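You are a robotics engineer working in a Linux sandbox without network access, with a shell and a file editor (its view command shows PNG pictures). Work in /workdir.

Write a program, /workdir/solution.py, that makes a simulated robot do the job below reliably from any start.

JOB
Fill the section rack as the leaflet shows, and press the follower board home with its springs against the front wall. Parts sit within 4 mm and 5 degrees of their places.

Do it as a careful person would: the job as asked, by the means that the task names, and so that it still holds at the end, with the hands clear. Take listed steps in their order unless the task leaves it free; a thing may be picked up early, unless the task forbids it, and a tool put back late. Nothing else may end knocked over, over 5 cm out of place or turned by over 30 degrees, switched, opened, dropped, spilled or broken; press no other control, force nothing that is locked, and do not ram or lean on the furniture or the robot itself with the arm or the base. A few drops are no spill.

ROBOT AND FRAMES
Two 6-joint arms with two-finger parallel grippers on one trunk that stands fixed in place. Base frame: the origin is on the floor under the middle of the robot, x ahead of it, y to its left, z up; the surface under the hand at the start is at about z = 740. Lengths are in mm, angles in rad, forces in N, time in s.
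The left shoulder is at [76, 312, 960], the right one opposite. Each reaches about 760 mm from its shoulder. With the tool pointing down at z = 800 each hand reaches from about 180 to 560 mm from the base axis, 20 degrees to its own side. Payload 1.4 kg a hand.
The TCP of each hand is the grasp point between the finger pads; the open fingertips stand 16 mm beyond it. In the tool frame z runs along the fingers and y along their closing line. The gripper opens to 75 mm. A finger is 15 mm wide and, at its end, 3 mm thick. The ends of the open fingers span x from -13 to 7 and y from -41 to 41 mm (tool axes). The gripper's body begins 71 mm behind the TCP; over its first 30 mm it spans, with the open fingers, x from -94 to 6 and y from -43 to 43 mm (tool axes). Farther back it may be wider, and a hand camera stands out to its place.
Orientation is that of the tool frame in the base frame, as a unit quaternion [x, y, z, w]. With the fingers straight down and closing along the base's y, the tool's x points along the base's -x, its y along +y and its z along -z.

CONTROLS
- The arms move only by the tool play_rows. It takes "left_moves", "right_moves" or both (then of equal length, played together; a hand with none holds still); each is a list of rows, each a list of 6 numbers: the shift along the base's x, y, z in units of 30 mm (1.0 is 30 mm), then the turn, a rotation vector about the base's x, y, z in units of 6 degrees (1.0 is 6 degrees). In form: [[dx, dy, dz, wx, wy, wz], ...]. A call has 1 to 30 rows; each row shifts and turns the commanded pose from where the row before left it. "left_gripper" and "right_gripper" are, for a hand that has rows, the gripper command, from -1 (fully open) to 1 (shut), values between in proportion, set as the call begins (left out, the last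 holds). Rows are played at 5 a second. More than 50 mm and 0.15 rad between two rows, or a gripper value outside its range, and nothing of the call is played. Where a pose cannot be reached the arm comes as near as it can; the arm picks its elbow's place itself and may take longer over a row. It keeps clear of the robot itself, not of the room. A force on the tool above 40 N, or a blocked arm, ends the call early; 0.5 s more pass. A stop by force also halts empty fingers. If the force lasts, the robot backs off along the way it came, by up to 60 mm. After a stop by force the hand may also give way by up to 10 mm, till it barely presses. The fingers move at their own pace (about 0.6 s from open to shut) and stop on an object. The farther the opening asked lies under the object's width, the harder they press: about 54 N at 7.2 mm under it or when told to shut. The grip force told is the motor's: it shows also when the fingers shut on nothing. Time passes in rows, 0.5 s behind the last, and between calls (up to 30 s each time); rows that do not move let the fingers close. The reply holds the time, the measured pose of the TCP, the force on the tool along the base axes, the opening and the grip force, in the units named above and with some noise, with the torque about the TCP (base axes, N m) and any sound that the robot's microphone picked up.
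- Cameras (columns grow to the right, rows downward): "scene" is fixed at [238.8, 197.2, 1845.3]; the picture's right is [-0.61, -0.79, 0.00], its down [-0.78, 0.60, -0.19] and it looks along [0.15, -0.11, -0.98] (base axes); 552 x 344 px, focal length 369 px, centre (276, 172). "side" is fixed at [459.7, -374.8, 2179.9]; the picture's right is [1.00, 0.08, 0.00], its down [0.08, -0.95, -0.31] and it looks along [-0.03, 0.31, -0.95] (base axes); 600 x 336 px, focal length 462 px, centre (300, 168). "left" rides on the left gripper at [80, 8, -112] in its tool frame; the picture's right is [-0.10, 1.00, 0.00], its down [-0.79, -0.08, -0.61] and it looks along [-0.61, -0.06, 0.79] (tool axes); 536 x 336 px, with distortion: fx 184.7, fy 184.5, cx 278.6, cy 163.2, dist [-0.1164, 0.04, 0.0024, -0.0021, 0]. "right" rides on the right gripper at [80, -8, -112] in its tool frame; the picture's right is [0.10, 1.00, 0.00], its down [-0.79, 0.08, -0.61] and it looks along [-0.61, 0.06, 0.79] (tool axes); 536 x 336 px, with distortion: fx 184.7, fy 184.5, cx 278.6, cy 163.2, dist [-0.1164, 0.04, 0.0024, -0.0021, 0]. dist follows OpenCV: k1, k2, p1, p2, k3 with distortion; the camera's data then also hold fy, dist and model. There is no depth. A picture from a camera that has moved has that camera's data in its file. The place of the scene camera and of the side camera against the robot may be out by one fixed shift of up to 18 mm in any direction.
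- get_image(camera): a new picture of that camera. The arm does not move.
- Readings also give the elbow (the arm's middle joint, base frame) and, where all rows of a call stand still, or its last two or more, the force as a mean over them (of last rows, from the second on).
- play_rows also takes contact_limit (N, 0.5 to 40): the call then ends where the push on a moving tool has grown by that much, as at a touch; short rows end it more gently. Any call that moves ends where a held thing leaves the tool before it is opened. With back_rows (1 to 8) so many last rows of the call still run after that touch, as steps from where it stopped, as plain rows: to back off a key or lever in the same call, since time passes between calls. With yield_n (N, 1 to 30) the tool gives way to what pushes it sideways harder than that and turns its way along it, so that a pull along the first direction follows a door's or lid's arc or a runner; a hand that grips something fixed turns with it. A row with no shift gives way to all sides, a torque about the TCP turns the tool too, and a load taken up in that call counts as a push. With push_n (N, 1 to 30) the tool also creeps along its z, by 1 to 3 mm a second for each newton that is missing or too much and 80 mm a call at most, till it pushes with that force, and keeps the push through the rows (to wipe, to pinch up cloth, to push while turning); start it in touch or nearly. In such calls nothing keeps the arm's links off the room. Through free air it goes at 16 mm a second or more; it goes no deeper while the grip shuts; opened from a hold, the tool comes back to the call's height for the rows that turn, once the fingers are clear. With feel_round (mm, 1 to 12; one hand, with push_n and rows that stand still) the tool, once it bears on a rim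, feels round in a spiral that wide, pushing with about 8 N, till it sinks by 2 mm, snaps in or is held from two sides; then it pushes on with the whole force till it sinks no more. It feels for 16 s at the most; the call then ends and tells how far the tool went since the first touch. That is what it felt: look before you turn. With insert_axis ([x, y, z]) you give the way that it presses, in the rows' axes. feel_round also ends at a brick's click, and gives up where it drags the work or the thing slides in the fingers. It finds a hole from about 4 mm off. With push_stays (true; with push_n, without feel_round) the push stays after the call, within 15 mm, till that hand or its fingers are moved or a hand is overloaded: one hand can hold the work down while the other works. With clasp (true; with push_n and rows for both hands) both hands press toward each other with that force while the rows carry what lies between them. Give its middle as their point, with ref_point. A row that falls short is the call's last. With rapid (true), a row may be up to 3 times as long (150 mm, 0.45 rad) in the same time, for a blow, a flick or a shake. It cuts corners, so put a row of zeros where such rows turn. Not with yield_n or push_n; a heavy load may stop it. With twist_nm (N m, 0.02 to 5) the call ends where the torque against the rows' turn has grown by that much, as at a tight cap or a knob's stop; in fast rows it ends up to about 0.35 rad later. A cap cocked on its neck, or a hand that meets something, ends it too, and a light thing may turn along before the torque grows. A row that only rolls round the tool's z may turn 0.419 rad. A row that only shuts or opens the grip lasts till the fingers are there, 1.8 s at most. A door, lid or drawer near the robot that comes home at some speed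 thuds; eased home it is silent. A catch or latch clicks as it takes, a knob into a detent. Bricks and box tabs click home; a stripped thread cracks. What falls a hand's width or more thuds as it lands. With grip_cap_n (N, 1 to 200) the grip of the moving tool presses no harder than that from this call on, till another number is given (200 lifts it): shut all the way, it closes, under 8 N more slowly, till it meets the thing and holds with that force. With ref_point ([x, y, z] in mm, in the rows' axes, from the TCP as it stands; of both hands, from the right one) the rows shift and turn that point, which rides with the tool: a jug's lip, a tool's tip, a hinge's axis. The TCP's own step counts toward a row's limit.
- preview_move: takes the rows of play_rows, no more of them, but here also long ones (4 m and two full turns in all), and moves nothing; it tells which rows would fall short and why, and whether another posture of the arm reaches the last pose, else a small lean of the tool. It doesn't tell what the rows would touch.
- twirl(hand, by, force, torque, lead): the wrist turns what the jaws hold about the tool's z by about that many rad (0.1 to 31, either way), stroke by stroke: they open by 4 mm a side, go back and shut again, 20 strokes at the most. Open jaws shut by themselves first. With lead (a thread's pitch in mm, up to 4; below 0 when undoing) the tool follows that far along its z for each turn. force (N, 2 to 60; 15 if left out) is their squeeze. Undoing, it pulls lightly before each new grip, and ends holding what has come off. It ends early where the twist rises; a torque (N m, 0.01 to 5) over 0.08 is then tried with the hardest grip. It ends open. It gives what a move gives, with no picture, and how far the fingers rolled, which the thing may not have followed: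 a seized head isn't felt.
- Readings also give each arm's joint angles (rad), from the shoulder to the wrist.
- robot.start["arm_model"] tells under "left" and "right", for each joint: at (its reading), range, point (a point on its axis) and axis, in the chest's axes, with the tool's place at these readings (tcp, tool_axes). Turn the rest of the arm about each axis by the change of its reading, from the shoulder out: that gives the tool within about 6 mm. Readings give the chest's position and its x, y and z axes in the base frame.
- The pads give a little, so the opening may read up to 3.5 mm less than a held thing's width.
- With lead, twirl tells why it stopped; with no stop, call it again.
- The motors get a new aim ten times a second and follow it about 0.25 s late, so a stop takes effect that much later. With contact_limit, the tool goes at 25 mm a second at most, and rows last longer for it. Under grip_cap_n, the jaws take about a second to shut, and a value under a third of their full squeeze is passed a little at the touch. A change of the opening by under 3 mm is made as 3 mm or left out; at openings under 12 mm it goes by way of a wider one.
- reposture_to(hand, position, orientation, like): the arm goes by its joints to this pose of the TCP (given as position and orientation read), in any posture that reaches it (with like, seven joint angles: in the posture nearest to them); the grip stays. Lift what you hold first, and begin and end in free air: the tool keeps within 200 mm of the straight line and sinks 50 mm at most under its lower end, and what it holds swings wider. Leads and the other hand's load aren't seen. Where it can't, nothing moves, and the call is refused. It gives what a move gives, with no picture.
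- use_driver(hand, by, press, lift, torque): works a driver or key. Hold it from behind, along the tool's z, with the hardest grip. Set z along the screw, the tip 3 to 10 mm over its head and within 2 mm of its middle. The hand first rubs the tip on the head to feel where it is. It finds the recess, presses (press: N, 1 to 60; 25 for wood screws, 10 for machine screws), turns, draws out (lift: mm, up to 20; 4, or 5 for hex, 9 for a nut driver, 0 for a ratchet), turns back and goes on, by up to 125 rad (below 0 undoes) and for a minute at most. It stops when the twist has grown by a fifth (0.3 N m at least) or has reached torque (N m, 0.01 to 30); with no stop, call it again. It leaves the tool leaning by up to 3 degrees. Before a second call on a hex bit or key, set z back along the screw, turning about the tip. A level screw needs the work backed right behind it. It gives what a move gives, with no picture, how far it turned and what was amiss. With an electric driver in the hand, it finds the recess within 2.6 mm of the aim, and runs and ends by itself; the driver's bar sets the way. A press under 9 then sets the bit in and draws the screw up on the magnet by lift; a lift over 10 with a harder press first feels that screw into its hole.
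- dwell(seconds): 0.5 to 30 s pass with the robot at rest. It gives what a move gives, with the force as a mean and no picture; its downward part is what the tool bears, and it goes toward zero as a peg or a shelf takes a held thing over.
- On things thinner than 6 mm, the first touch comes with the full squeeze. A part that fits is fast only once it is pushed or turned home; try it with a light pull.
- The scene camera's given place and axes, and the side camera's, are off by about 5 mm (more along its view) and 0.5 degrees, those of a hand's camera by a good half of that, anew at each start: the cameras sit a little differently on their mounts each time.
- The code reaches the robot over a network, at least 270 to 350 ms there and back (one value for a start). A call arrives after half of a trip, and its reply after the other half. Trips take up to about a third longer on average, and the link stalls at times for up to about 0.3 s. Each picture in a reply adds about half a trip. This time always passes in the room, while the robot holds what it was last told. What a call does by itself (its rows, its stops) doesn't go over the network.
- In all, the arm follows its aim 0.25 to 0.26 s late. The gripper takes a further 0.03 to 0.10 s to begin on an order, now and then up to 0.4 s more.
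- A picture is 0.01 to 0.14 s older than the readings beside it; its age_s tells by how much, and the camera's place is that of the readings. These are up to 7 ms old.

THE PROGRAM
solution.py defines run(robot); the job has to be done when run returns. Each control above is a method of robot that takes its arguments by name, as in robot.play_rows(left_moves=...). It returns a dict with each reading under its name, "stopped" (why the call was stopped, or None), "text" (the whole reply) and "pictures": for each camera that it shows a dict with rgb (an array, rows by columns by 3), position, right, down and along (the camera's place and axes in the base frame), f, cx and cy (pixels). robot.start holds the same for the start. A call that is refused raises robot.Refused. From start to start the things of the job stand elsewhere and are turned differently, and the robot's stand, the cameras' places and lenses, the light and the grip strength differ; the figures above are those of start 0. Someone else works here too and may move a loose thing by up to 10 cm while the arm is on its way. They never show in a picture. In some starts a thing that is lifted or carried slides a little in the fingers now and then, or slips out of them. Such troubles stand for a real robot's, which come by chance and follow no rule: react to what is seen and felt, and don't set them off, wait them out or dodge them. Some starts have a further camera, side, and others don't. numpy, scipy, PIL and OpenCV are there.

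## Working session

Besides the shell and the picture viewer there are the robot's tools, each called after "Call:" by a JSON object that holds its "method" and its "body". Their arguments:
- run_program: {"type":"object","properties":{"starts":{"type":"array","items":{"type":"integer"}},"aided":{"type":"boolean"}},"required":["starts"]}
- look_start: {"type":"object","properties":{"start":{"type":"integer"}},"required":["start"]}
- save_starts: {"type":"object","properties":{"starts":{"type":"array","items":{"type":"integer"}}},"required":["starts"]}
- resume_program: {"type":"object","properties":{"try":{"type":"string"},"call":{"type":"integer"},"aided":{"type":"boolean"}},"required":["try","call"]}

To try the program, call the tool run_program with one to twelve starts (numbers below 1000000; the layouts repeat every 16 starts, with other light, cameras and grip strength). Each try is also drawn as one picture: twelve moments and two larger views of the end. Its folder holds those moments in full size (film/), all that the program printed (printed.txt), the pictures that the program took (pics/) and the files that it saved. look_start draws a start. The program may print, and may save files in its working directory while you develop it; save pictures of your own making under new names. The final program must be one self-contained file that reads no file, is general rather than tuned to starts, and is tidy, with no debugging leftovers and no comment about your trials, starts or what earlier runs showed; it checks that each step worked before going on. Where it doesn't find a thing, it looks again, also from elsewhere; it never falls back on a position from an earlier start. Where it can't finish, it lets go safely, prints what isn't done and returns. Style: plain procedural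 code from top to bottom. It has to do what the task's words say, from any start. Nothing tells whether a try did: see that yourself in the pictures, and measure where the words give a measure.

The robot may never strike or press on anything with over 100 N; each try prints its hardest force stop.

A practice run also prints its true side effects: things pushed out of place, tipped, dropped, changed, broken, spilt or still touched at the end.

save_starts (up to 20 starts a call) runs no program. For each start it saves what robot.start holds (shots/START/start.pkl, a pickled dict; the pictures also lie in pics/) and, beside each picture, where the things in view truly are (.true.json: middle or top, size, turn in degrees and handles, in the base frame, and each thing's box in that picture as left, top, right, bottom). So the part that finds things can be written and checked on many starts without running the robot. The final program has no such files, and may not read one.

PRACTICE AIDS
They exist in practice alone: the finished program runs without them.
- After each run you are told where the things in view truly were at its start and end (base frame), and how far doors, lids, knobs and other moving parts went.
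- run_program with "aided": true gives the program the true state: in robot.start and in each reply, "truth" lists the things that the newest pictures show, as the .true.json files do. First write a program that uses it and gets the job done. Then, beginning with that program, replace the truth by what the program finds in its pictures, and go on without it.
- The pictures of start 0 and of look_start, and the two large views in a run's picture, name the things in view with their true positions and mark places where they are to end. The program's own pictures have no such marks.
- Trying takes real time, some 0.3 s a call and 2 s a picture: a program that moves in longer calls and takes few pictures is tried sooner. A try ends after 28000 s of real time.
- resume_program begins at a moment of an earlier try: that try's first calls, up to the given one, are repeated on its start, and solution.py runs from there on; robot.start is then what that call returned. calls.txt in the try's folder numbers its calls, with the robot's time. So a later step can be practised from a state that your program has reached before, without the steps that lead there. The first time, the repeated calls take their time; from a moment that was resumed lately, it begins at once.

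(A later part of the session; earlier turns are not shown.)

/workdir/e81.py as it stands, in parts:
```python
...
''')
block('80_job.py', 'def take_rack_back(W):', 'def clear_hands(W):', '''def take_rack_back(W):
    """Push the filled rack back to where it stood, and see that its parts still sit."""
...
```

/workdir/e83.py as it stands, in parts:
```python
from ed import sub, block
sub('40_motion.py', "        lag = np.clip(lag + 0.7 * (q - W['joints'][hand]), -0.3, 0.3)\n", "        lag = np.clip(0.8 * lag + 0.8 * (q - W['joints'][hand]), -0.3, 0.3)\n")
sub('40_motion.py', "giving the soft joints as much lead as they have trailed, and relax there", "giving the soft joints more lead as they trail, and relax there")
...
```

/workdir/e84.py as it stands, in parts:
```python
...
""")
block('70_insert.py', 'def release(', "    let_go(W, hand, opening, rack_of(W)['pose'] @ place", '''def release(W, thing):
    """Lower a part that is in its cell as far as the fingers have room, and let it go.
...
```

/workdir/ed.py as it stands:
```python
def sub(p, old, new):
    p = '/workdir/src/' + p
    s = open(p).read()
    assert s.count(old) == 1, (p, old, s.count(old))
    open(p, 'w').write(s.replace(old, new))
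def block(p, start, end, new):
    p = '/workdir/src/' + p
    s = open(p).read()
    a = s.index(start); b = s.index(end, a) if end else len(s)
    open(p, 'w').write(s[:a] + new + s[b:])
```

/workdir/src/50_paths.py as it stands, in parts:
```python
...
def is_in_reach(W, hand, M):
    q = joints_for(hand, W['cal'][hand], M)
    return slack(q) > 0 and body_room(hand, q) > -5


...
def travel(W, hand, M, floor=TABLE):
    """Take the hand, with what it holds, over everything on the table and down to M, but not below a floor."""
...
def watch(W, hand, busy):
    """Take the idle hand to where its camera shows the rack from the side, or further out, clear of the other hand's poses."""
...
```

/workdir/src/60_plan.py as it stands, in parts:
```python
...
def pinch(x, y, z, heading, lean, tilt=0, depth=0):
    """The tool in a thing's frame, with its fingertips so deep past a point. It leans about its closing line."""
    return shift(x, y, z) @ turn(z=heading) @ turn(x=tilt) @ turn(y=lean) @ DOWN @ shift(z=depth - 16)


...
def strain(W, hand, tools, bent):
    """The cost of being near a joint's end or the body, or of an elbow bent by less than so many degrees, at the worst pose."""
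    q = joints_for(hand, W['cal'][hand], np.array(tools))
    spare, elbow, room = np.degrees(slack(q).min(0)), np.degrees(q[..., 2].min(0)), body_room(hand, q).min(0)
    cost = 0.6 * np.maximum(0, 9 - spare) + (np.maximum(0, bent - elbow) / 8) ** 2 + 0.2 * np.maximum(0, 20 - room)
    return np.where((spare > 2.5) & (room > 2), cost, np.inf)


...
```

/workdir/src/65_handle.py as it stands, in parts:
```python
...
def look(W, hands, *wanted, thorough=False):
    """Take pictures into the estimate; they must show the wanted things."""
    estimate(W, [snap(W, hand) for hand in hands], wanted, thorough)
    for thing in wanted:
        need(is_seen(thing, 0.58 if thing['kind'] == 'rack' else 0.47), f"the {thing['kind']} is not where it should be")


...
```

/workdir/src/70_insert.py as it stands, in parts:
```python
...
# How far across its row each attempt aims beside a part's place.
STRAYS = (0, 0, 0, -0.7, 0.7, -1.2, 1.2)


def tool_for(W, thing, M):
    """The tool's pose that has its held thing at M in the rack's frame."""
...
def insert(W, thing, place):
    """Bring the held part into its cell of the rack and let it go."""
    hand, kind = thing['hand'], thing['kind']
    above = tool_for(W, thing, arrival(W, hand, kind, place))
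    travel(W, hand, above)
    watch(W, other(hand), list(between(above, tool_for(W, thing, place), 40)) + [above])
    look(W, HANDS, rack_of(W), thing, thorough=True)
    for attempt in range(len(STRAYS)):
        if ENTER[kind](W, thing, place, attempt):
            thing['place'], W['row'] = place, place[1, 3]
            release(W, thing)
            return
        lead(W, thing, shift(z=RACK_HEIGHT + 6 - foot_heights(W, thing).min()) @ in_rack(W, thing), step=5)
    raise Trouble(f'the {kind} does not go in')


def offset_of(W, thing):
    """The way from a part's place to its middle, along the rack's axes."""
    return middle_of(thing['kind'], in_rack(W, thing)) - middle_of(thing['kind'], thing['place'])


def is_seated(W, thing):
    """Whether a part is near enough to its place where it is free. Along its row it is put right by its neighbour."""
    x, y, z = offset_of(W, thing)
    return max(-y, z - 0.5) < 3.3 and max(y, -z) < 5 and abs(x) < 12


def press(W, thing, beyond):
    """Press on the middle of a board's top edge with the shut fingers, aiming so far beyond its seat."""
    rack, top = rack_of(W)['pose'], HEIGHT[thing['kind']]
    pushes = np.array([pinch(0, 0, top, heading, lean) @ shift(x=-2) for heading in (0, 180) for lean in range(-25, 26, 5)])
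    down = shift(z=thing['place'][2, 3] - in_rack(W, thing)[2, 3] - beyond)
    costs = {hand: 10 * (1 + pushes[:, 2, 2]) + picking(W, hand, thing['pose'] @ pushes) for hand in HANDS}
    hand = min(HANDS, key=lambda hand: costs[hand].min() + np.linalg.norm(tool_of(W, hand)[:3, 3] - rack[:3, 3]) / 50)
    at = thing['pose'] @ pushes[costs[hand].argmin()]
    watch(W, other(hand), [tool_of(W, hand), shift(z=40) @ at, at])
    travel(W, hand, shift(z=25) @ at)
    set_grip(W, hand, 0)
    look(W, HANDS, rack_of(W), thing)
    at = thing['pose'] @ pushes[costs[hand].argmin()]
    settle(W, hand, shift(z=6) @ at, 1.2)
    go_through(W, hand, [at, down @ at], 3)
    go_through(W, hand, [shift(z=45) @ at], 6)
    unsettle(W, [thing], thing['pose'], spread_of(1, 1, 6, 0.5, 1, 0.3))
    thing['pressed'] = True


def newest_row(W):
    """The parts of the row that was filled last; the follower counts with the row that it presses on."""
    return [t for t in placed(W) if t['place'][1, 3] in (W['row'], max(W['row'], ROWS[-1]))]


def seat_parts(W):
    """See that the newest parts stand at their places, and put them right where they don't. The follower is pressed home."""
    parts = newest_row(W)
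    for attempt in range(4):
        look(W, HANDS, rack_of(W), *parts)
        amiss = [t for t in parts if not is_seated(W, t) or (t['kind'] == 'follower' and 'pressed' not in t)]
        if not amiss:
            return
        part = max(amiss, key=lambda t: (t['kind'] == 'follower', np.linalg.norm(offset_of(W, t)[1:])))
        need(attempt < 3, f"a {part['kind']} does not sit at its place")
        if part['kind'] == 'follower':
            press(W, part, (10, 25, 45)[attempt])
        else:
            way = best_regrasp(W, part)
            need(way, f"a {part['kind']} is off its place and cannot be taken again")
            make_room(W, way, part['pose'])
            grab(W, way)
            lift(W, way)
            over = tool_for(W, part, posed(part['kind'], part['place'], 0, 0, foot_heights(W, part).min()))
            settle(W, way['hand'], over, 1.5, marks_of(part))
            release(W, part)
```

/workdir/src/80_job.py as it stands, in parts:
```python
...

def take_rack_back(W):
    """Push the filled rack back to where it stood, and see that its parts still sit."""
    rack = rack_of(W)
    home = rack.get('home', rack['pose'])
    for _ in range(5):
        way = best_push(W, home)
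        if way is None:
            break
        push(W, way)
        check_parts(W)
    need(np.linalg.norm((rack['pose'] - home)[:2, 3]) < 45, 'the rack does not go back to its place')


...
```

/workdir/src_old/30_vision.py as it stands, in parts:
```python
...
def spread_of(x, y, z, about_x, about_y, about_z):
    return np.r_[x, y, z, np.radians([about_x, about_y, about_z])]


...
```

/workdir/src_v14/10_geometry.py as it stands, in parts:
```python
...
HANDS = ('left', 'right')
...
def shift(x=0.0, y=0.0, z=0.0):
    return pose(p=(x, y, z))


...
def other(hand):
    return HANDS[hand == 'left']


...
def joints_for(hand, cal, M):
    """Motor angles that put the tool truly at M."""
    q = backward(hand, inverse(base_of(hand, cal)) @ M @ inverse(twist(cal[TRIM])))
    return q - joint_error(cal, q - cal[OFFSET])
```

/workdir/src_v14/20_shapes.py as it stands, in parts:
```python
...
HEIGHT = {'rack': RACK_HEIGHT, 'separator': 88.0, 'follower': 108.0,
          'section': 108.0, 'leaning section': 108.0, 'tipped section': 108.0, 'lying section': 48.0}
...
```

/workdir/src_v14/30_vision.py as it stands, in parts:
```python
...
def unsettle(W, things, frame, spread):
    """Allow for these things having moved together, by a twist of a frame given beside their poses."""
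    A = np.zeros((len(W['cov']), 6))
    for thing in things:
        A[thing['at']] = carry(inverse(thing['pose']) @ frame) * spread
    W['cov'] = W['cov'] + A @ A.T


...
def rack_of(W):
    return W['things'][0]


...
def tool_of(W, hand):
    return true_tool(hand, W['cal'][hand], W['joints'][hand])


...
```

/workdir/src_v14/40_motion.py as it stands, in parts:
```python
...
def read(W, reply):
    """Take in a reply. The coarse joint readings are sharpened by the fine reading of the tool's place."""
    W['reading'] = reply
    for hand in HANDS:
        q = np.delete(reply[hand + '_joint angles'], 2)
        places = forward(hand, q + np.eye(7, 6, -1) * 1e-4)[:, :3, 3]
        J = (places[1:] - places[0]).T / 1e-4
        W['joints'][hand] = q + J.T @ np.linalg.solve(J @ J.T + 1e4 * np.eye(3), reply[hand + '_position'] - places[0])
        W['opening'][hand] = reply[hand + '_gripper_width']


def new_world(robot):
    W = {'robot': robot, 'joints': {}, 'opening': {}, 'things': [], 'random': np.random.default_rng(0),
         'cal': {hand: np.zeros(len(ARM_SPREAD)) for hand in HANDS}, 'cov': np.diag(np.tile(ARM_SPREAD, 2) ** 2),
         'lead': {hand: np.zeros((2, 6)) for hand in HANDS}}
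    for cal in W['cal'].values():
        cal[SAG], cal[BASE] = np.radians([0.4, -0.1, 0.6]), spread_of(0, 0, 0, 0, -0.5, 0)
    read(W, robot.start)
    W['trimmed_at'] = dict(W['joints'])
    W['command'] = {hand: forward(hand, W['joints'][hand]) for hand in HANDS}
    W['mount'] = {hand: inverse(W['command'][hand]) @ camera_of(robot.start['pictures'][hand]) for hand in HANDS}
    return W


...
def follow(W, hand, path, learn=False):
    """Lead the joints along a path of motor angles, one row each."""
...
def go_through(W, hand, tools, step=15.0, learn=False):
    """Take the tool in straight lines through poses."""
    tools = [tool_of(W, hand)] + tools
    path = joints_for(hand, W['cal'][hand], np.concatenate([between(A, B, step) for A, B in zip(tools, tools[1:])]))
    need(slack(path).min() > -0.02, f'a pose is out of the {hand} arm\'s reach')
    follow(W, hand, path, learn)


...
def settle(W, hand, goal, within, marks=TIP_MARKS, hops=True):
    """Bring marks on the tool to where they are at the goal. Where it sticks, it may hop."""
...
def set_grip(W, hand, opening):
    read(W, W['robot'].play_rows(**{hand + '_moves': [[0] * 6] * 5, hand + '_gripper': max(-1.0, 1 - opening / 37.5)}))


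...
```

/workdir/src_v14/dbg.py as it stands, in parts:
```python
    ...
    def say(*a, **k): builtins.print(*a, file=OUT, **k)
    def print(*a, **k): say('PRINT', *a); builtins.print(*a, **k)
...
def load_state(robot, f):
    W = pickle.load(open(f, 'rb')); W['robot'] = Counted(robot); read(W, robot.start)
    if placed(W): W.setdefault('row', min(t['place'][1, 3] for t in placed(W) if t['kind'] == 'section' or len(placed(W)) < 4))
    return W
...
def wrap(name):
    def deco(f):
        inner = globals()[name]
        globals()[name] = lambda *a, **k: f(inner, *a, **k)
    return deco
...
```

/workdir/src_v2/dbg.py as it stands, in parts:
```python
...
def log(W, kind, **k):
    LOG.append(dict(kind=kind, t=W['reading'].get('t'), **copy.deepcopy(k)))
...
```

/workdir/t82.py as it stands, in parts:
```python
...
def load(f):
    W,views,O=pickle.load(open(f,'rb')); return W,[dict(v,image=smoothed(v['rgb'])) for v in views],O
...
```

View /workdir/v/a.png

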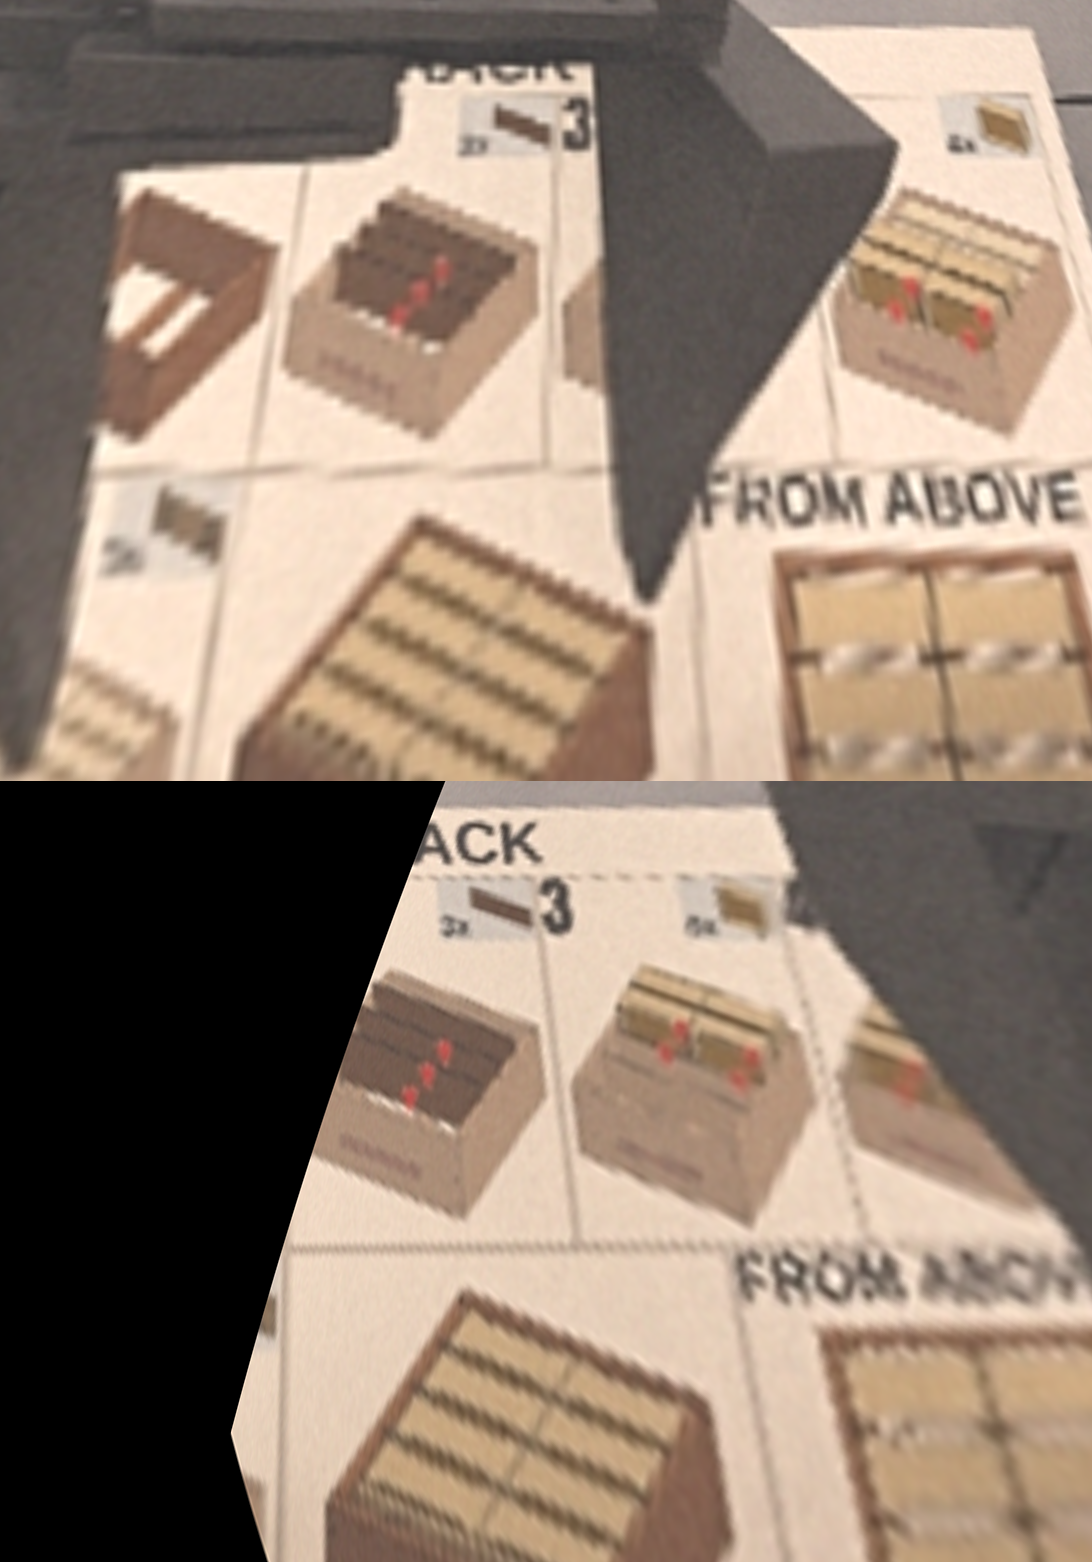

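```bash
cd /workdir; python3 - <<'E'
from ed import *
sub('40_motion.py','''    W['reading'] = reply
''','''    W['reading'] = reply
    W['heard'] += reply.get('heard') or ''
''')
sub('40_motion.py',"""'things': [], 'random': np.random.default_rng(0),""","""'things': [], 'heard': '', 'presses': 0, 'random': np.random.default_rng(0),""")
sub('70_insert.py','''            thing['place'], W['row'] = place, place[1, 3]
''','''            thing['place'], W['row'], W['heard'] = place, place[1, 3], ''
''')
block('70_insert.py','def is_seated','def newest_row','''def is_seated(W, thing):
    """Whether a part is near enough to its place where it is free. Along its row it is put right by its neighbour.

    The follower is a push fit: it stands a little high until it is heard to snap home."""
    x, y, z = offset_of(W, thing)
    return 'snap' in W['heard'] if thing['kind'] == 'follower' else max(-y, z - 0.5) < 3.3 and max(y, -z) < 5 and abs(x) < 12


def press(W, thing, along):
    """Press on the follower's top edge with the shut fingers, so far from its middle, harder and harder until it snaps."""
    rack, top = rack_of(W)['pose'], HEIGHT['follower']
    pushes = np.array([pinch(along, 0, top, heading, lean) @ shift(x=-2) for heading in (0, 180) for lean in range(-25, 26, 5)])
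    tools = [shift(z=z) @ thing['pose'] @ pushes for z in (45, 0, -50)]
    costs = {hand: 10 * (1 + pushes[:, 2, 2]) + strain(W, hand, tools, 48) for hand in HANDS}
    hand = min(HANDS, key=lambda hand: costs[hand].min() + np.linalg.norm(tool_of(W, hand)[:3, 3] - rack[:3, 3]) / 50)
    at = thing['pose'] @ pushes[costs[hand].argmin()]
    watch(W, other(hand), [tool_of(W, hand), shift(z=40) @ at, at])
    travel(W, hand, shift(z=25) @ at)
    set_grip(W, hand, 0)
    look(W, HANDS, rack_of(W), thing)
    at, high = thing['pose'] @ pushes[costs[hand].argmin()], max(0, offset_of(W, thing)[2])
    settle(W, hand, shift(z=6) @ at, 1.2)
    go_through(W, hand, [at], 3)
    # the soft joints press the harder, the further their aim lies beyond the board
    for beyond in np.arange(7, high + 110, 7):
        way, force = (tool_of(W, hand) - at)[:3, 3], np.linalg.norm(W['reading'][hand + '_wrist_force'])
        has_slipped = np.linalg.norm(way[:2]) > 7 or way[2] < -high - 12
        if is_seated(W, thing) or has_slipped or force > 32 or not is_in_reach(W, hand, shift(z=-beyond) @ at):
            break
        follow(W, hand, [joints_for(hand, W['cal'][hand], shift(z=-beyond) @ at)])
    go_through(W, hand, [shift(z=45) @ at], 6)
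    unsettle(W, [thing], thing['pose'], spread_of(1, 1, 1 + high, 0.5, 1, 0.3))


''')
sub('70_insert.py','''        amiss = [t for t in parts if not is_seated(W, t) or (t['kind'] == 'follower' and 'pressed' not in t)]
''','''        amiss = [t for t in parts if not is_seated(W, t) and (t['kind'] != 'follower' or W['presses'] < len(PRESSES))]
''')
sub('70_insert.py','''            press(W, part, (10, 25, 45)[attempt])
''','''            W['presses'] += 1
            press(W, part, PRESSES[W['presses'] - 1])
''')
sub('70_insert.py','''STRAYS = (0, 0, 0, -0.7, 0.7, -1.2, 1.2)
''','''STRAYS = (0, 0, 0, -0.7, 0.7, -1.2, 1.2)
# How far from its middle each attempt presses on the follower.
PRESSES = (0, 0, 40, -40, 0, 0)
''')
sub('80_job.py','''            take_rack_back(W)
            return None
''','''            take_rack_back(W)
            return None if 'snap' in W['heard'] else 'the follower has not been heard to snap home'
''')
sub('dbg.py',"W = pickle.load(open(f, 'rb')); W['robot']","W = dict({'heard': '', 'presses': 0}, **pickle.load(open(f, 'rb'))); W['robot']")
E
cat >> src/dbg.py <<'E'
    @wrap('press')
    def _(f, W, thing, along):
        inner = globals()['follow']; log = []
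        def g(W, hand, path, learn=False):
            inner(W, hand, path, learn)
            if W['opening'][hand] < 3: log.append('%.0f/%.0f' % (W['reading'][hand + '_wrist_force'][2], np.linalg.norm(W['reading'][hand + '_wrist_force'][:2])))
        globals()['follow'] = g
        try: f(W, thing, along)
        finally: globals()['follow'] = inner; say('      PRESS', along, ' '.join(log), W['heard'])
E
grep -n "^def adopt" -A6 src/30_vision.py; grep -n -a -A48 "^-- section" runs/072_start260/out.txt | awk '/TROUBLE/{f=1} {a[NR]=$0} END{for(i=1;i<=NR;i++) if (a[i]~/TROUBLE/) {for(j=i-14;j<i+58;j++) print a[j]; exit}}' | cut -c1-190
```

```text
320:def adopt(W, trial):
321-    for thing, copy in zip(W['things'], trial['things']):
322-        thing.update(copy)
323-    W.update(trial, things=W['things'])
177-   96 enter_sec 76/65 c [-52.9 -15.6 138.5] z 84.0..85.0 rot [-0.  -0.5 -0.1] T [-54.2 -15.3 139. ] tilt 1 foot 84 R 461 150 139
178-      let go c [-52.9 -14.3  72.3] z 18.2..18.3 rot [ 0.1 -0.1 -0. ] open 49
179-   97 seat_part 75/75/81 c [-54.3 -14.2  59.2] z 4.5..6.0 rot [-0.4 -0.6 -0.2] T [-53.4 -13.3  60. ] tilt 0 foot 6 R 461 150 139
180-STATE s15 t 1536.8 calls 637
181:-- section 5 at [ 274. -218.] left cost 1.7 G [ -1.3  -0.2 104.2] [ -2.9  29.9 174.2] -> [ 54. -66.] 0 t 1548.5
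182-   98 grab      89 c [-94.7 402.2  53.9] z -0.4..0.1 rot [  0.1   0.2 -64.5] T [-96.6 402.3  54. ] tilt 0 foot 0 R 461 150 139
183-      grip 36.4
184-   99 lift      82 c [-96.1 404.2  82.9] z 27.4..30.4 rot [  1.1   1.1 -64.7] T [-98.  402.4  83. ] tilt 1 foot 28 R 461 150 139
185-  100 insert    76/64 c [ 63.2 -67.3 188.2] z 130.4..138.2 rot [-0.3  4.   0.7] T [ 64.8 -66.9 190. ] tilt 3 foot 133 R 461 150 139
186-  101 line_up   76/57 c [ 55.7 -71.4 180.6] z 121.4..132.5 rot [-0.4  5.7  0.1] T [ 57.4 -70.6 182. ] tilt 5 foot 123 R 461 150 139
187-      lined     c [ 55.7 -71.4 180.6] z 121.4..132.5 rot [-0.4  5.7  0.1] q3 99
188-  102 enter_rim 74/57 c [ 54.9 -71.  160.9] z 106.6..107.2 rot [-0.4  0.1  0.2] T [ 54.6 -70.4 162. ] tilt 1 foot 108 R 461 150 139
189-  103 enter_sec 77/69 c [ 54.8 -65.9 142.4] z 87.9..88.9 rot [-0.6 -0.2 -0.1] T [ 54.3 -65.5 143. ] tilt 1 foot 88 R 461 150 139
190-      let go c [ 53.  -70.2  61.1] z 4.7..10.1 rot [ 5.7  0.3 -0.2] open 49
191-TROUBLE the section is not where it should be in run>run>work>fill_rack>seat_parts>look
192-  104 seat_part 67/26 c [ 54.2 -65.8  60. ] z 6.0..6.0 rot [-0. -0. -0.] T [ 52.5 -69.6 109. ] tilt 4 foot 51 R 461 150 139
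193-PRINT Taking a fresh look, since the section is not where it should be.
194-STATE s16 t 1644.9 calls 676
195-stock 18 views rac(466,150,139) sec(462,-117,33) fol(429,-211,180)
196-   l dq [-0.   0.2 -0.1 -3.5 -0.7  0.6] sag [ 0.6 -0.1  0.3] base [-9.7  2.2  3.1  0.  -0.   0. ] mount [ 0.3 -0.1 -3.6] [0.  0.2 0.1]
197-   r dq [ 0.   0.6  0.4  2.2 -0.3  0.7] sag [ 0.4  0.4 -0. ] base [13.7 -2.5 -0.5 -0.  -0.  -0. ] mount [ 1.9 -0.1 -1.2] [0.1 0.2 0. ]
198-STATE s17 t 1760.5 calls 720
199-  105 seat_part 76/81 c [ 44.  -75.8  59.8] z 5.5..6.1 rot [ 0.1 -0.3 -0.9] T [ 44.3 -75.4  60. ] tilt 0 foot 6 R 461 150 139
200:-- section 4 at [482. 236.] left cost 2.3 G [  0.7  -0.  114.5] [ -0.   5. 180.] -> [0. 0.] 0 t 1783.8
201-  106 grab      82 c [ 44.5 -75.9  59.5] z 5.1..6.0 rot [ 0.1 -0.4 -1. ] T [ 44.3 -75.4  60. ] tilt 0 foot 6 R 461 150 139
202-      grip 37.1
203-  107 lift      80 c [ 41.1 -77.8  83.6] z 28.7..30.6 rot [-0.1  0.9 -1.2] T [ 41.3 -78.   85. ] tilt 0 foot 31 R 461 150 139
204-      let go c [ 53.1 -64.8  61.2] z 7.1..7.3 rot [-0.   0.1  0.1] open 49
205-  108 seat_part 75/80 c [ 52.2 -66.7  59.5] z 5.3..5.7 rot [-0.1 -0.2  0.4] T [ 53.5 -66.1  60. ] tilt 0 foot 6 R 461 150 139
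206-STATE s18 t 1831.3 calls 749
207:-- section 11 at [ 461. -116.] right cost 0.9 G [  0.    0.  105.5] [180.   0. 180.] -> [ 336. -116.] 48 t 1842.0
208-  109 grab      84 c [-171.   205.4   53.9] z -0.1..-0.0 rot [ 0.1  0.1 73.1] T [-171.5  203.4   54. ] tilt 0 foot 0 R 461 150 139
209-      grip 36.7
210-  110 lift      87 c [-170.6  206.2   74.2] z 19.7..20.7 rot [ 0.6 -0.2 73.2] T [-170.7  204.    75. ] tilt 1 foot 20 R 461 150 139
211-  111 set_down  70 c [-77.1 285.8 183.4] z 129.2..129.6 rot [-0.2  0.1 89. ] T [-77.2 285.4 184. ] tilt 0 foot 130 R 461 150 139
212-  112 set_down  75 c [-77.1 286.7  64. ] z 9.7..10.3 rot [ 0.3 -0.  88.5] T [-77.1 286.8  65. ] tilt 0 foot 10 R 461 150 139
213-      let go c [-76.1 285.9  53.3] z -0.8..-0.6 rot [ 0.2  0.  88.6] open 55
214-  113 set_down  86 c [-76.8 286.2  54. ] z -0.1..0.0 rot [ 0.1  0.1 88. ] T [-76.4 286.   54. ] tilt 0 foot 0 R 461 150 139
215:-- section 11 at [ 335. -117.] left cost 2.8 G [ -0.6   0.  105.7] [ -0.  35. 180.] -> [-54. -66.] 0 t 1899.0
216-  114 grab      84 c [-77.3 286.1  54. ] z -0.1..0.0 rot [ 0.1  0.1 88.1] T [-76.4 286.   54. ] tilt 0 foot 0 R 461 150 139
217-      grip 37.1
218-  115 lift      89 c [-79.5 286.9  76.9] z 21.7..24.1 rot [ 0.7 -1.1 87.9] T [-80.6 286.3  77. ] tilt 0 foot 23 R 461 150 139
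219-  116 insert    76/74 c [-46.1 -68.1 193.8] z 135.8..144.2 rot [-0.3  4.3  0.5] T [-45.2 -68.4 195. ] tilt 4 foot 137 R 461 150 139
220-  117 line_up   75/67 c [-55.5 -71.1 179. ] z 120.2..130.2 rot [-0.1  5.2  0.2] T [-56.  -71.2 180. ] tilt 5 foot 121 R 461 150 139
221-      lined     c [-55.5 -71.1 179. ] z 120.2..130.2 rot [-0.1  5.2  0.2] q3 71
222-  118 enter_rim 75/70 c [-56.1 -74.3 169. ] z 113.4..116.5 rot [-0.6  1.4 -0.2] T [-57.  -74.7 170. ] tilt 1 foot 114 R 461 150 139
223-  119 line_up   74/76 c [-58.7 -69.5 177.1] z 118.1..128.7 rot [-0.2  5.6 -0.2] T [-58.8 -71.  178. ] tilt 5 foot 119 R 460 150 139
224-      lined     c [-56.  -70.9 178.7] z 119.7..130.0 rot [-0.7  5.1 -0.2] q3 71
225-  120 enter_rim 76/69 c [-56.3 -74.7 168.7] z 112.9..116.6 rot [-1.1  1.5  0.1] T [-57.7 -75.4 170. ] tilt 1 foot 115 R 460 150 139
226-  121 line_up   75/73 c [-56.  -71.4 180. ] z 121.2..131.4 rot [-0.2  5.3  0.4] T [-56.8 -71.9 181. ] tilt 5 foot 123 R 460 150 139
227-      lined     c [-56.  -71.4 180. ] z 121.2..131.4 rot [-0.2  5.3  0.4] q3 70
228-  122 enter_rim 74/67 c [-59.6 -75.4 168. ] z 111.7..116.4 rot [-1.1  2.  -0. ] T [-59.9 -75.9 169. ] tilt 1 foot 114 R 460 150 139
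229-  123 line_up   73/74 c [-56.  -71.5 179.2] z 120.6..130.3 rot [ 0.   5.2 -0.3] T [-56.1 -72.6 180. ] tilt 5 foot 122 R 460 150 139
230-      lined     c [-56.  -71.5 179.2] z 120.6..130.3 rot [ 0.   5.2 -0.3] q3 70
231-  124 enter_rim 74/69 c [-59.1 -75.3 167.7] z 111.4..116.0 rot [-0.9  2.   0.1] T [-59.9 -75.9 169. ] tilt 2 foot 114 R 460 150 139
232-  125 line_up   73/67 c [-56.  -70.4 176.5] z 117.5..128.1 rot [-0.4  5.5  0.1] T [-56.  -71.2 177. ] tilt 5 foot 118 R 460 150 139
233-      lined     c [-56.3 -70.3 177.2] z 118.1..128.9 rot [-0.4  5.5  0. ] q3 70
234-  126 enter_rim 74/67 c [-59.8 -74.3 168.1] z 112.1..116.2 rot [-1.2  1.6 -0. ] T [-59.8 -74.5 170. ] tilt 1 foot 114 R 460 150 139
235-  127 line_up   74/75 c [-55.8 -71.  180.1] z 121.0..131.6 rot [ 0.   5.6 -0.4] T [-56.8 -71.9 181. ] tilt 5 foot 122 R 460 150 139
236-      lined     c [-55.4 -72.9 180. ] z 120.9..131.5 rot [-0.5  5.4 -0.1] q3 70
237-  128 enter_rim 75/68 c [-53.3 -74.1 160.5] z 105.8..107.1 rot [-0.4  0.5  0.3] T [-53.5 -75.6 161. ] tilt 0 foot 107 R 460 150 139
238-  129 enter_sec 74/61 c [-53.7 -65.1 140.3] z 86.1..86.6 rot [-0.1 -0.2  0.2] T [-54.2 -65.7 141. ] tilt 1 foot 86 R 460 150 139
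239-      let go c [-52.9 -67.5  60.6] z 5.1..8.2 rot [ 2.9 -0.4 -0. ] open 49
240-  130 seat_part 69/83/76 c [-53.7 -65.7  59.4] z 4.9..5.9 rot [-0.1 -0.5  0.2] T [-53.6 -66.4  60. ] tilt 0 foot 6 R 460 150 139
241-STATE s19 t 2117.9 calls 879
242--- follower 12 at [ 429. -211.] left cost 16.0 G [ 93.3   0.  107.3] [180. -45. 180.] -> [  0. -98.] 0 t 2129.6
243-  131 grab      66 c [-206.1  297.3   62.6] z 8.4..8.8 rot [ 0.3  0.2 40.8] T [-205.8  290.1   62. ] tilt 0 foot 8 R 460 150 139
244-      grip 9.7
245-  132 lift      72 c [-204.1  300.4   81.2] z 26.8..27.6 rot [ 0.   0.2 40. ] T [-204.3  291.4   77. ] tilt 1 foot 21 R 460 150 139
246-  133 hand_over 68 c [ -3.1 286.4 174.1] z 118.0..122.3 rot [ -0.2  -1.3 -63.7] T [ -9.4 280.6 169. ] tilt 4 foot 108 R 460 150 139
247--- follower 12 at [-6.  0.] right cost 10.1 G [-95.1   0.  105.2] [ -0. -55. 180.] -> [280. -75.] 75 t 2182.6
248-  134 grab      70 c [ -4.6 284.1 173.7] z 112.3..127.5 rot [ -2.   -3.8 -63.6] T [-10.2 280.  171. ] tilt 4 foot 110 R 460 150 139
```

```bash
cd /workdir; python3 - <<'E'
import re,glob
for f in sorted(glob.glob('runs/072*/out.txt'))+sorted(glob.glob('runs/068*/out.txt')):
    if '260' in f: continue
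    for b in open(f,errors='ignore').read().split('\n-- ')[1:]:
        if b.startswith('sec') and b.count('enter_rim')>1:
            print('==',f[5:17],b.split('\n')[0][:125])
            for l in b.split('\n'):
                if 'enter_' in l or 'lined' in l: print('   ',re.sub(r' R \d.*','',l.strip())[:140])
E
grep -a -B6 -A3 "TROUBLE" runs/072_start271/out.txt | cut -c1-200
```

```text
== 072_start259 section 5 at [277. 213.] right cost 1.4 G [  0.5   0.  105.6] [180.  30. 180.] -> [ 54. -66.] 0 t 1923.8
    lined     c [ 56.4 -70.8 179.3] z 120.0..131.3 rot [ 0.8 -5.7  0.2] q3 68
    126 enter_rim 73/59 c [ 58.4 -71.1 168.4] z 113.6..115.3 rot [ 0.5 -0.7 -0.1] T [ 58.5 -70.9 169. ] tilt 1 foot 114
    lined     c [ 57.5 -71.3 179.5] z 121.3..130.0 rot [ 0.7 -4.3 -0.1] q3 68
    127 enter_rim 73/59 c [ 56.5 -70.2 169.8] z 114.4..117.2 rot [ 0.1 -1.4  0.4] T [ 56.3 -70.6 171. ] tilt 2 foot 115
    lined     c [ 57.1 -71.1 179.6] z 121.4..130.1 rot [ 0.2 -4.5 -0.1] q3 69
    128 enter_rim 72/52 c [ 52.7 -71.1 159.1] z 103.7..106.5 rot [-0.2 -1.4 -0. ] T [ 52.7 -70.4 161. ] tilt 1 foot 106
    129 enter_sec 73/50 c [ 55.  -65.4 144. ] z 88.8..91.2 rot [-0.8  0.9 -0.7] T [ 55.4 -65.  145. ] tilt 1 foot 90
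== 072_start263 section 1 at [ 445. -205.] right cost 0.5 G [ -0.5   0.2 103.9] [-179.1  -10.   174.9] -> [ 54. -15.] 0 t 1331.5
    lined     c [ 58.1 -15.9 179.5] z 120.7..130.6 rot [ 0.9 -4.9  0. ] q3 77
    90 enter_rim 82/76 c [ 57.3 -17.2 162.4] z 104.3..112.7 rot [-0.4 -4.3 -0.5] T [ 53.8 -16.3 159. ] tilt 1 foot 103
    lined     c [ 58.5 -16.1 179.2] z 120.9..129.9 rot [ 0.  -4.7 -0.1] q3 79
    91 enter_rim 82/65 c [ 58.5 -16.2 164.8] z 109.8..111.8 rot [ 0.4 -0.9  0.1] T [ 56.  -16.2 162. ] tilt 4 foot 104
    92 enter_sec 84/68 c [ 49.5 -10.9 162. ] z 100.7..116.3 rot [ 1.5  7.7 -0.1] T [ 49.7 -10.4 163. ] tilt 7 foot 102
    lined     c [ 58.9 -15.6 179.7] z 121.1..130.7 rot [ 0.4 -4.9  0.1] q3 78
    94 enter_rim 81/72 c [ 53.8 -14.2 160.6] z 105.1..108.1 rot [ 1.  -1.1 -0. ] T [ 53.6 -14.1 161. ] tilt 1 foot 107
    95 enter_sec 82/68 c [ 54.7 -16.7 139.6] z 84.9..86.3 rot [0.4 0.6 0.3] T [ 55.1 -15.8 140. ] tilt 1 foot 85
== 072_start268 section 5 at [521. 443.] left cost 0.3 G [  0.   -0.2 103.8] [-180.    0. -175.] -> [54. 37.] 180 t 1326.7
    lined     c [ 55.4  36.4 180.6] z 121.8..131.9 rot [ 0.3 -5.2  0. ] q3 69
    81 enter_rim 82/69 c [ 52.5  40.1 165.6] z 110.8..112.5 rot [ 0.8 -0.5  0.4] T [ 53.   39.7 166. ] tilt 1 foot 111
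    lined     c [ 55.4  35.6 178.6] z 119.2..130.5 rot [ 0.6 -5.7 -0.6] q3 71
    83 enter_rim 81/71 c [ 52.5  41.  165.6] z 111.0..112.2 rot [ 1.1 -0.1  0.1] T [ 52.6  40.7 166. ] tilt 1 foot 111
    lined     c [ 55.   36.2 180.9] z 121.7..132.6 rot [ 0.6 -5.5 -0.6] q3 70
    85 enter_rim 80/71 c [ 52.7  39.7 161.7] z 107.3..108.2 rot [ 0.8  0.1 -0.3] T [ 53.3  38.8 163. ] tilt 1 foot 108
    86 enter_sec 81/74 c [ 54.8  37.4 141.4] z 87.3..87.6 rot [ 0.3 -0.1 -0.4] T [ 55.   37.3 143. ] tilt 1 foot 88
== 072_start268 section 1 at [ 460. -270.] right cost 0.2 G [ -0.2   0.  105.5] [ -0.  10. 180.] -> [ 54. -15.] 0 t 1478.6
    lined     c [ 55.  -16.  180.4] z 121.3..132.2 rot [0.1 5.7 0.1] q3 69
    92 enter_rim 84/68 c [ 56.8 -13.6 162.5] z 108.2..108.9 rot [ 0.5  0.1 -0.1] T [ 55.9 -13.  163. ] tilt 1 foot 108
    93 enter_sec 82/67 c [ 54.4 -12.9 156.6] z 101.5..103.8 rot [1.7 0.5 0.1] T [ 53.3 -11.9 157. ] tilt 2 foot 103
    lined     c [ 55.4 -16.4 181. ] z 122.6..131.8 rot [-0.   4.9  0.3] q3 71
    95 enter_rim 83/70 c [ 56.  -15.2 160.9] z 106.5..107.3 rot [-0.1  0.4 -0.3] T [ 55.4 -14.3 161. ] tilt 1 foot 106
    96 enter_sec 82/68 c [ 55.5 -13.2 156.8] z 101.6..104.0 rot [ 1.7 -0.5 -0.1] T [ 54.6 -12.4 157. ] tilt 1 foot 103
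    lined     c [ 55.4 -16.4 180.8] z 121.2..133.2 rot [-0.1  6.4  0. ] q3 78
    98 enter_rim 83/68 c [ 56.3 -15.1 160.3] z 105.9..106.6 rot [ 0.4  0.2 -0.5] T [ 55.9 -13.  160. ] tilt 1 foot 105
    99 enter_sec 84/68 c [ 53.1 -15.  140.9] z 86.5..87.3 rot [0.1 0.4 0.2] T [ 52.2 -14.5 141. ] tilt 1 foot 86
== 072_start268 section 6 at [ 562. -303.] right cost 2.0 G [ -6.2  -0.2 104.2] [-177.1   29.9 -174.2] -> [-54. -15.] 180 t 1620.9
    lined     c [-58.5 -15.9 181.3] z 122.0..133.1 rot [0.1 5.8 0. ] q3 66
    105 enter_rim 80/63 c [-57.2 -14.7 168.2] z 112.4..116.1 rot [0.5 1.7 0.6] T [-56.8 -14.3 169. ] tilt 2 foot 112
    lined     c [-58.1 -17.  179.8] z 119.8..132.6 rot [ 0.5  6.6 -0.1] q3 66
    107 enter_rim 81/60 c [-52.8 -17.3 161.9] z 107.3..108.4 rot [0.4 0.4 0.4] T [-52.5 -16.9 163. ] tilt 1 foot 108
    108 enter_sec 80/57 c [-53.3 -15.8 142. ] z 87.6..88.4 rot [ 0.7 -0.1 -0.5] T [-53.2 -15.  143. ] tilt 0 foot 89
== 072_start271 section 9 at [ 558. -126.] right cost 2.1 G [  8.   -0.  105.6] [ -0. -30. 180.] -> [ 54. -15.] 0 t 1607.9
    lined     c [ 57.4 -15.  178.6] z 120.2..129.3 rot [ 0.4 -4.6 -0. ] q3 61
    103 enter_rim 78/71 c [ 54.  -14.4 168.4] z 112.8..116.0 rot [ 0.6 -1.4  0.1] T [ 54.7 -14.8 168. ] tilt 3 foot 111
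    lined     c [ 58.3 -16.9 179.1] z 120.8..129.8 rot [ 0.7 -4.5 -0.1] q3 62
    105 enter_rim 77/70 c [ 54.  -13.4 168.6] z 113.8..115.5 rot [ 0.8 -0.6 -0.2] T [ 54.7 -14.8 168. ] tilt 3 foot 111
    lined     c [ 58.2 -16.3 178.6] z 120.3..129.3 rot [ 0.4 -4.6  0. ] q3 63
    107 enter_rim 76/68 c [ 52.7 -16.8 168.1] z 113.0..115.3 rot [ 0.3 -1.1  0.1] T [ 54.3 -18.4 167. ] tilt 4 foot 109
    lined     c [ 57.9 -16.8 177.9] z 118.6..129.6 rot [ 1.2 -5.3  0.1] q3 65
    109 enter_rim 77/69 c [ 55.5 -14.7 168.1] z 112.6..115.5 rot [ 0.9 -1.1 -0.4] T [ 56.5 -16.1 168. ] tilt 3 foot 111
    lined     c [ 57.1 -15.  179.6] z 120.2..131.6 rot [ 0.5 -5.8 -0.2] q3 62
    111 enter_rim 76/60 c [ 52.1 -13.2 163.3] z 108.8..109.7 rot [ 0.6 -0.2 -0.2] T [ 53.3 -14.4 162. ] tilt 2 foot 106
    112 enter_sec 79/66 c [ 52.6 -13.6 141.7] z 86.5..88.9 rot [1.2 0.8 0.4] T [ 53.8 -15.2 141. ] tilt 1 foot 86
== 068_start224 section 3 at [ 495. -175.] right cost 2.6 G [-14.5   0.  105.6] [180.  30. 180.] -> [ 54. -15.] 0 t 966.1
    lined     c [ 59.3 -15.8 178.4] z 119.9..129.2 rot [ 0.1 -4.9 -0.1] q3 64
    71 enter_rim 79/62 c [ 52.9 -15.2 166.6] z 111.7..113.5 rot [ 0.3 -0.8  0.4] T [ 52.5 -14.8 168. ] tilt 1 foot 114
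    lined     c [ 58.9 -16.3 179.2] z 120.2..130.7 rot [ 0.1 -5.5 -0.1] q3 66
    73 enter_rim 80/59 c [ 53.7 -13.2 161.1] z 106.3..107.8 rot [ 0.9 -0.4  0.6] T [ 53.6 -12.9 163. ] tilt 1 foot 108
    74 enter_sec 79/62 c [ 54.4 -11.1 165.8] z 110.5..113.1 rot [ 1.8 -0.6 -0.1] T [ 54.7 -10.9 167. ] tilt 2 foot 111
    lined     c [ 58.9 -14.7 179. ] z 120.2..130.1 rot [-0.3 -5.1 -0.2] q3 68
    76 enter_rim 82/63 c [ 54.3 -13.8 158.2] z 103.9..104.6 rot [ 0.5 -0.1  0.7] T [ 54.6 -11.9 160. ] tilt 1 foot 105
    77 enter_sec 81/65 c [ 55.5 -16.9 137.2] z 82.8..83.5 rot [ 0.1 -0.3 -0.4] T [ 55.5 -15.9 138. ] tilt 1 foot 83
== 068_start224 section 7 at [ 548. -180.] right cost 1.3 G [ -7.1   0.  105.6] [180.  25. 180.] -> [ 54. -66.] 0 t 1288.7
    lined     c [ 55.2 -71.8 179.2] z 119.9..131.1 rot [ 0.9 -5.5  0.2] q3 67
    95 enter_rim 81/64 c [ 54.9 -70.7 168.1] z 112.8..115.4 rot [-0.7 -1.1  0.3] T [ 54.6 -69.9 168. ] tilt 1 foot 114
    lined     c [ 54.5 -70.1 178.2] z 119.5..129.3 rot [ 0.3 -5.1 -0.4] q3 67
    97 enter_rim 79/66 c [ 53.1 -68.7 162.2] z 107.7..108.6 rot [ 0.1 -0.5  0.2] T [ 53.7 -67.9 163. ] tilt 0 foot 109
    98 enter_sec 79/68 c [ 54.6 -66.7 142.7] z 88.5..89.0 rot [-0.1  0.2 -0.3] T [ 54.7 -66.  144. ] tilt 0 foot 89
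== 068_start226 section 1 at [ 445. -217.] right cost 3.3 G [ -5.3  -0.7 102.8] [-174.3   29.5 -168.5] -> [54. 88.] 180 t 535.2
    lined     c [ 53.4  87.3 180.3] z 122.2..130.7 rot [ 0.5 -4.3  0. ] q3 62
    38 enter_rim 86/68 c [ 53.5  85.6 167.2] z 111.7..114.8 rot [ 0.2 -1.5  0. ] T [ 53.8  86.7 168. ] tilt 2 foot 112
    lined     c [ 55.1  85.6 179.7] z 121.5..130.2 rot [ 2.4 -3.6  0.4] q3 71
    39 enter_rim 85/69 c [ 52.7  86.2 161.2] z 107.0..107.4 rot [ 0.  -0.2 -0. ] T [ 52.6  87.5 161. ] tilt 1 foot 106
    40 enter_sec 85/69 c [ 53.6  86.4 142.1] z 87.6..88.6 rot [0.  0.5 0.3] T [ 53.4  88.6 142. ] tilt 0 foot 88
== 068_start227 section 3 at [430. 206.] left cost 2.2 G [  6.2  -0.2 104.2] [ -2.9  29.9 174.2] -> [-54.  88.] 180 t 598.9
    lined     c [-61.   87.1 178.5] z 120.0..129.5 rot [ 0.9  4.7 -0.2] q3 64
    40 enter_rim 89/72 c [-54.6  84.8 167.7] z 113.0..114.3 rot [0.7 0.4 0.2] T [-55.6  85.6 169. ] tilt 1 foot 114
    lined     c [-60.8  86.9 179.4] z 120.7..130.4 rot [1.  4.7 0.1] q3 63
    42 enter_rim 89/73 c [-52.7  85.9 160.3] z 106.2..106.4 rot [-0.1  0.  -0.2] T [-53.5  86.3 161. ] tilt 1 foot 106
    43 enter_sec 88/70 c [-52.8  86.6 139.9] z 85.7..86.0 rot [ 0.2 -0.1 -0.2] T [-53.4  87.3 141. ] tilt 1 foot 87
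== 068_start227 section 5 at [ 255. -196.] right cost 0.3 G [  0.    0.2 103.8] [  -0.    0. -175.] -> [ 54. -15.] 0 t 882.6
    lined     c [ 55.8 -15.4 179.1] z 119.4..131.3 rot [ 1.6  5.7 -0. ] q3 80
    63 enter_rim 80/74 c [ 54.6 -19.8 159.1] z 104.7..105.5 rot [-0.6 -0.2  0.4] T [ 55.1 -17.8 158. ] tilt 1 foot 104
    64 enter_sec 79/70 c [ 54.9 -15.1 158.1] z 103.2..105.2 rot [ 1.7 -0.3  0.4] T [ 54.6 -13.7 157. ] tilt 2 foot 102
    lined     c [ 56.4 -16.1 178.4] z 119.0..130.2 rot [ 1.1  5.4 -0.4] q3 80
    66 enter_rim 81/72 c [ 55.4 -19.9 159. ] z 104.6..105.5 rot [-0.7  0.2  0.1] T [ 55.9 -19.  159. ] tilt 1 foot 104
    67 enter_sec 80/74 c [ 54.9 -14.9 158.1] z 103.0..105.2 rot [ 1.9 -0.3  0.3] T [ 55.6 -13.9 157. ] tilt 2 foot 102
    lined     c [ 56.  -16.6 177.6] z 118.4..129.3 rot [0.9 5.4 0.1] q3 80
    69 enter_rim 81/72 c [ 55.4 -19.4 158.9] z 104.6..105.1 rot [-0.   0.2 -0. ] T [ 56. -18. 159.] tilt 1 foot 104
    70 enter_sec 80/71 c [ 54.9 -14.4 157.9] z 102.7..105.1 rot [ 1.8 -0.4  0.3] T [ 54.8 -12.7 157. ] tilt 2 foot 102
    lined     c [ 55.6 -17.7 178.8] z 119.4..130.7 rot [ 1.1  5.5 -0. ] q3 81
    72 enter_rim 82/73 c [ 55.5 -19.3 158.7] z 104.6..104.7 rot [-0.1 -0.   0.2] T [ 56. -18. 159.] tilt 1 foot 104
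    73 enter_sec 82/69 c [ 55.5 -17.  138.8] z 84.6..85.0 rot [ 0.2 -0.1  0.1] T [ 55.3 -15.9 139. ] tilt 1 foot 84
== 068_start229 section 6 at [457. 285.] left cost 1.3 G [  1.1   0.2 104.1] [177.7  24.9 174.5] -> [54. 88.] 0 t 525.5
    lined     c [ 53.9  86.6 178.2] z 119.3..129.6 rot [ 0.4 -5.3  0.5] q3 63
    36 enter_rim 81/70 c [ 54.3  84.1 163.5] z 109.0..110.1 rot [ 0.3 -0.4 -0.6] T [ 53.  85. 164.] tilt 0 foot 110
    37 enter_sec 83/62 c [ 54.8  83.  156.8] z 102.1..103.5 rot [-0.  -0.8  0.3] T [ 54.  84. 158.] tilt 0 foot 104
    lined     c [ 53.1  86.2 179.3] z 120.2..130.9 rot [ 0.6 -5.4 -0.3] q3 64
    39 enter_rim 82/65 c [ 54.8  86.7 162.2] z 108.1..108.4 rot [0.3 0.  0.1] T [ 54.  88. 163.] tilt 1 foot 108
    40 enter_sec 84/68 c [ 54.9  87.  143.3] z 89.2..89.4 rot [ 0.   0.1 -0.3] T [ 54.  88. 144.] tilt 1 foot 89
== 068_start232 section 8 at [509. 228.] left cost 1.3 G [  1.1  -0.2 104.1] [-177.7   24.9 -174.5] -> [-54. -15.] 180 t 979.4
    lined     c [-55.2 -15.5 179.1] z 119.7..131.1 rot [ 0.3  5.9 -0. ] q3 67
    70 enter_rim 79/75 c [-58.2 -11.9 168.6] z 112.5..116.8 rot [ 1.   1.8 -0.5] T [-57. -11. 169.] tilt 2 foot 114
    lined     c [-54.5 -16.6 178.9] z 119.3..131.1 rot [0.5 6.1 0.5] q3 69
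    72 enter_rim 79/73 c [-53.4 -14.1 163.8] z 108.8..110.7 rot [ 0.5  0.8 -0.1] T [-52.6 -13.4 164. ] tilt 1 foot 110
    73 enter_sec 79/69 c [-55.6 -15.6 143.5] z 88.6..90.3 rot [ 0.6  0.6 -0.3] T [-55.4 -14.8 144. ] tilt 1 foot 90
   95 enter_sec 79/71 c [-54.1 -16.7 138.4] z 84.3..84.4 rot [-0.1 -0.1 -0.3] T [-55.8 -16.1 139. ] tilt 1 foot 84 R 407 37 -27
      let go c [-54.1 -14.9  72.9] z 18.8..19.1 rot [ 0.  -0.2 -0.1] open 46
   96 seat_part 79/82 c [-50.5 -15.   58.9] z 4.5..5.4 rot [-0.5  0.2  0.2] T [-51.3 -13.8  60. ] tilt 0 foot 6 R 407 37 -27
STATE s14 t 1436.8 calls 601
-- section 5 at [ 585. -124.] right cost 4.2 G [-1.2 -2.1 99.9] [ -3.1   9.5 161.7] -> [ 54. -15.] 180 t 1436.8
   97 grab      77 c [233.9 -67.4  53.8] z -0.3..-0.0 rot [  0.1  -0.1 -59.5] T [233.5 -68.4  54. ] tilt 0 foot 0 R 407 37 -27
TROUBLE the fingers have missed the section in run>run>work>fill_rack>fetch>pick_up>grab
      grip 31.8
PRINT Taking a fresh look, since the fingers have missed the section.
STATE s15 t 1464.0 calls 610
```

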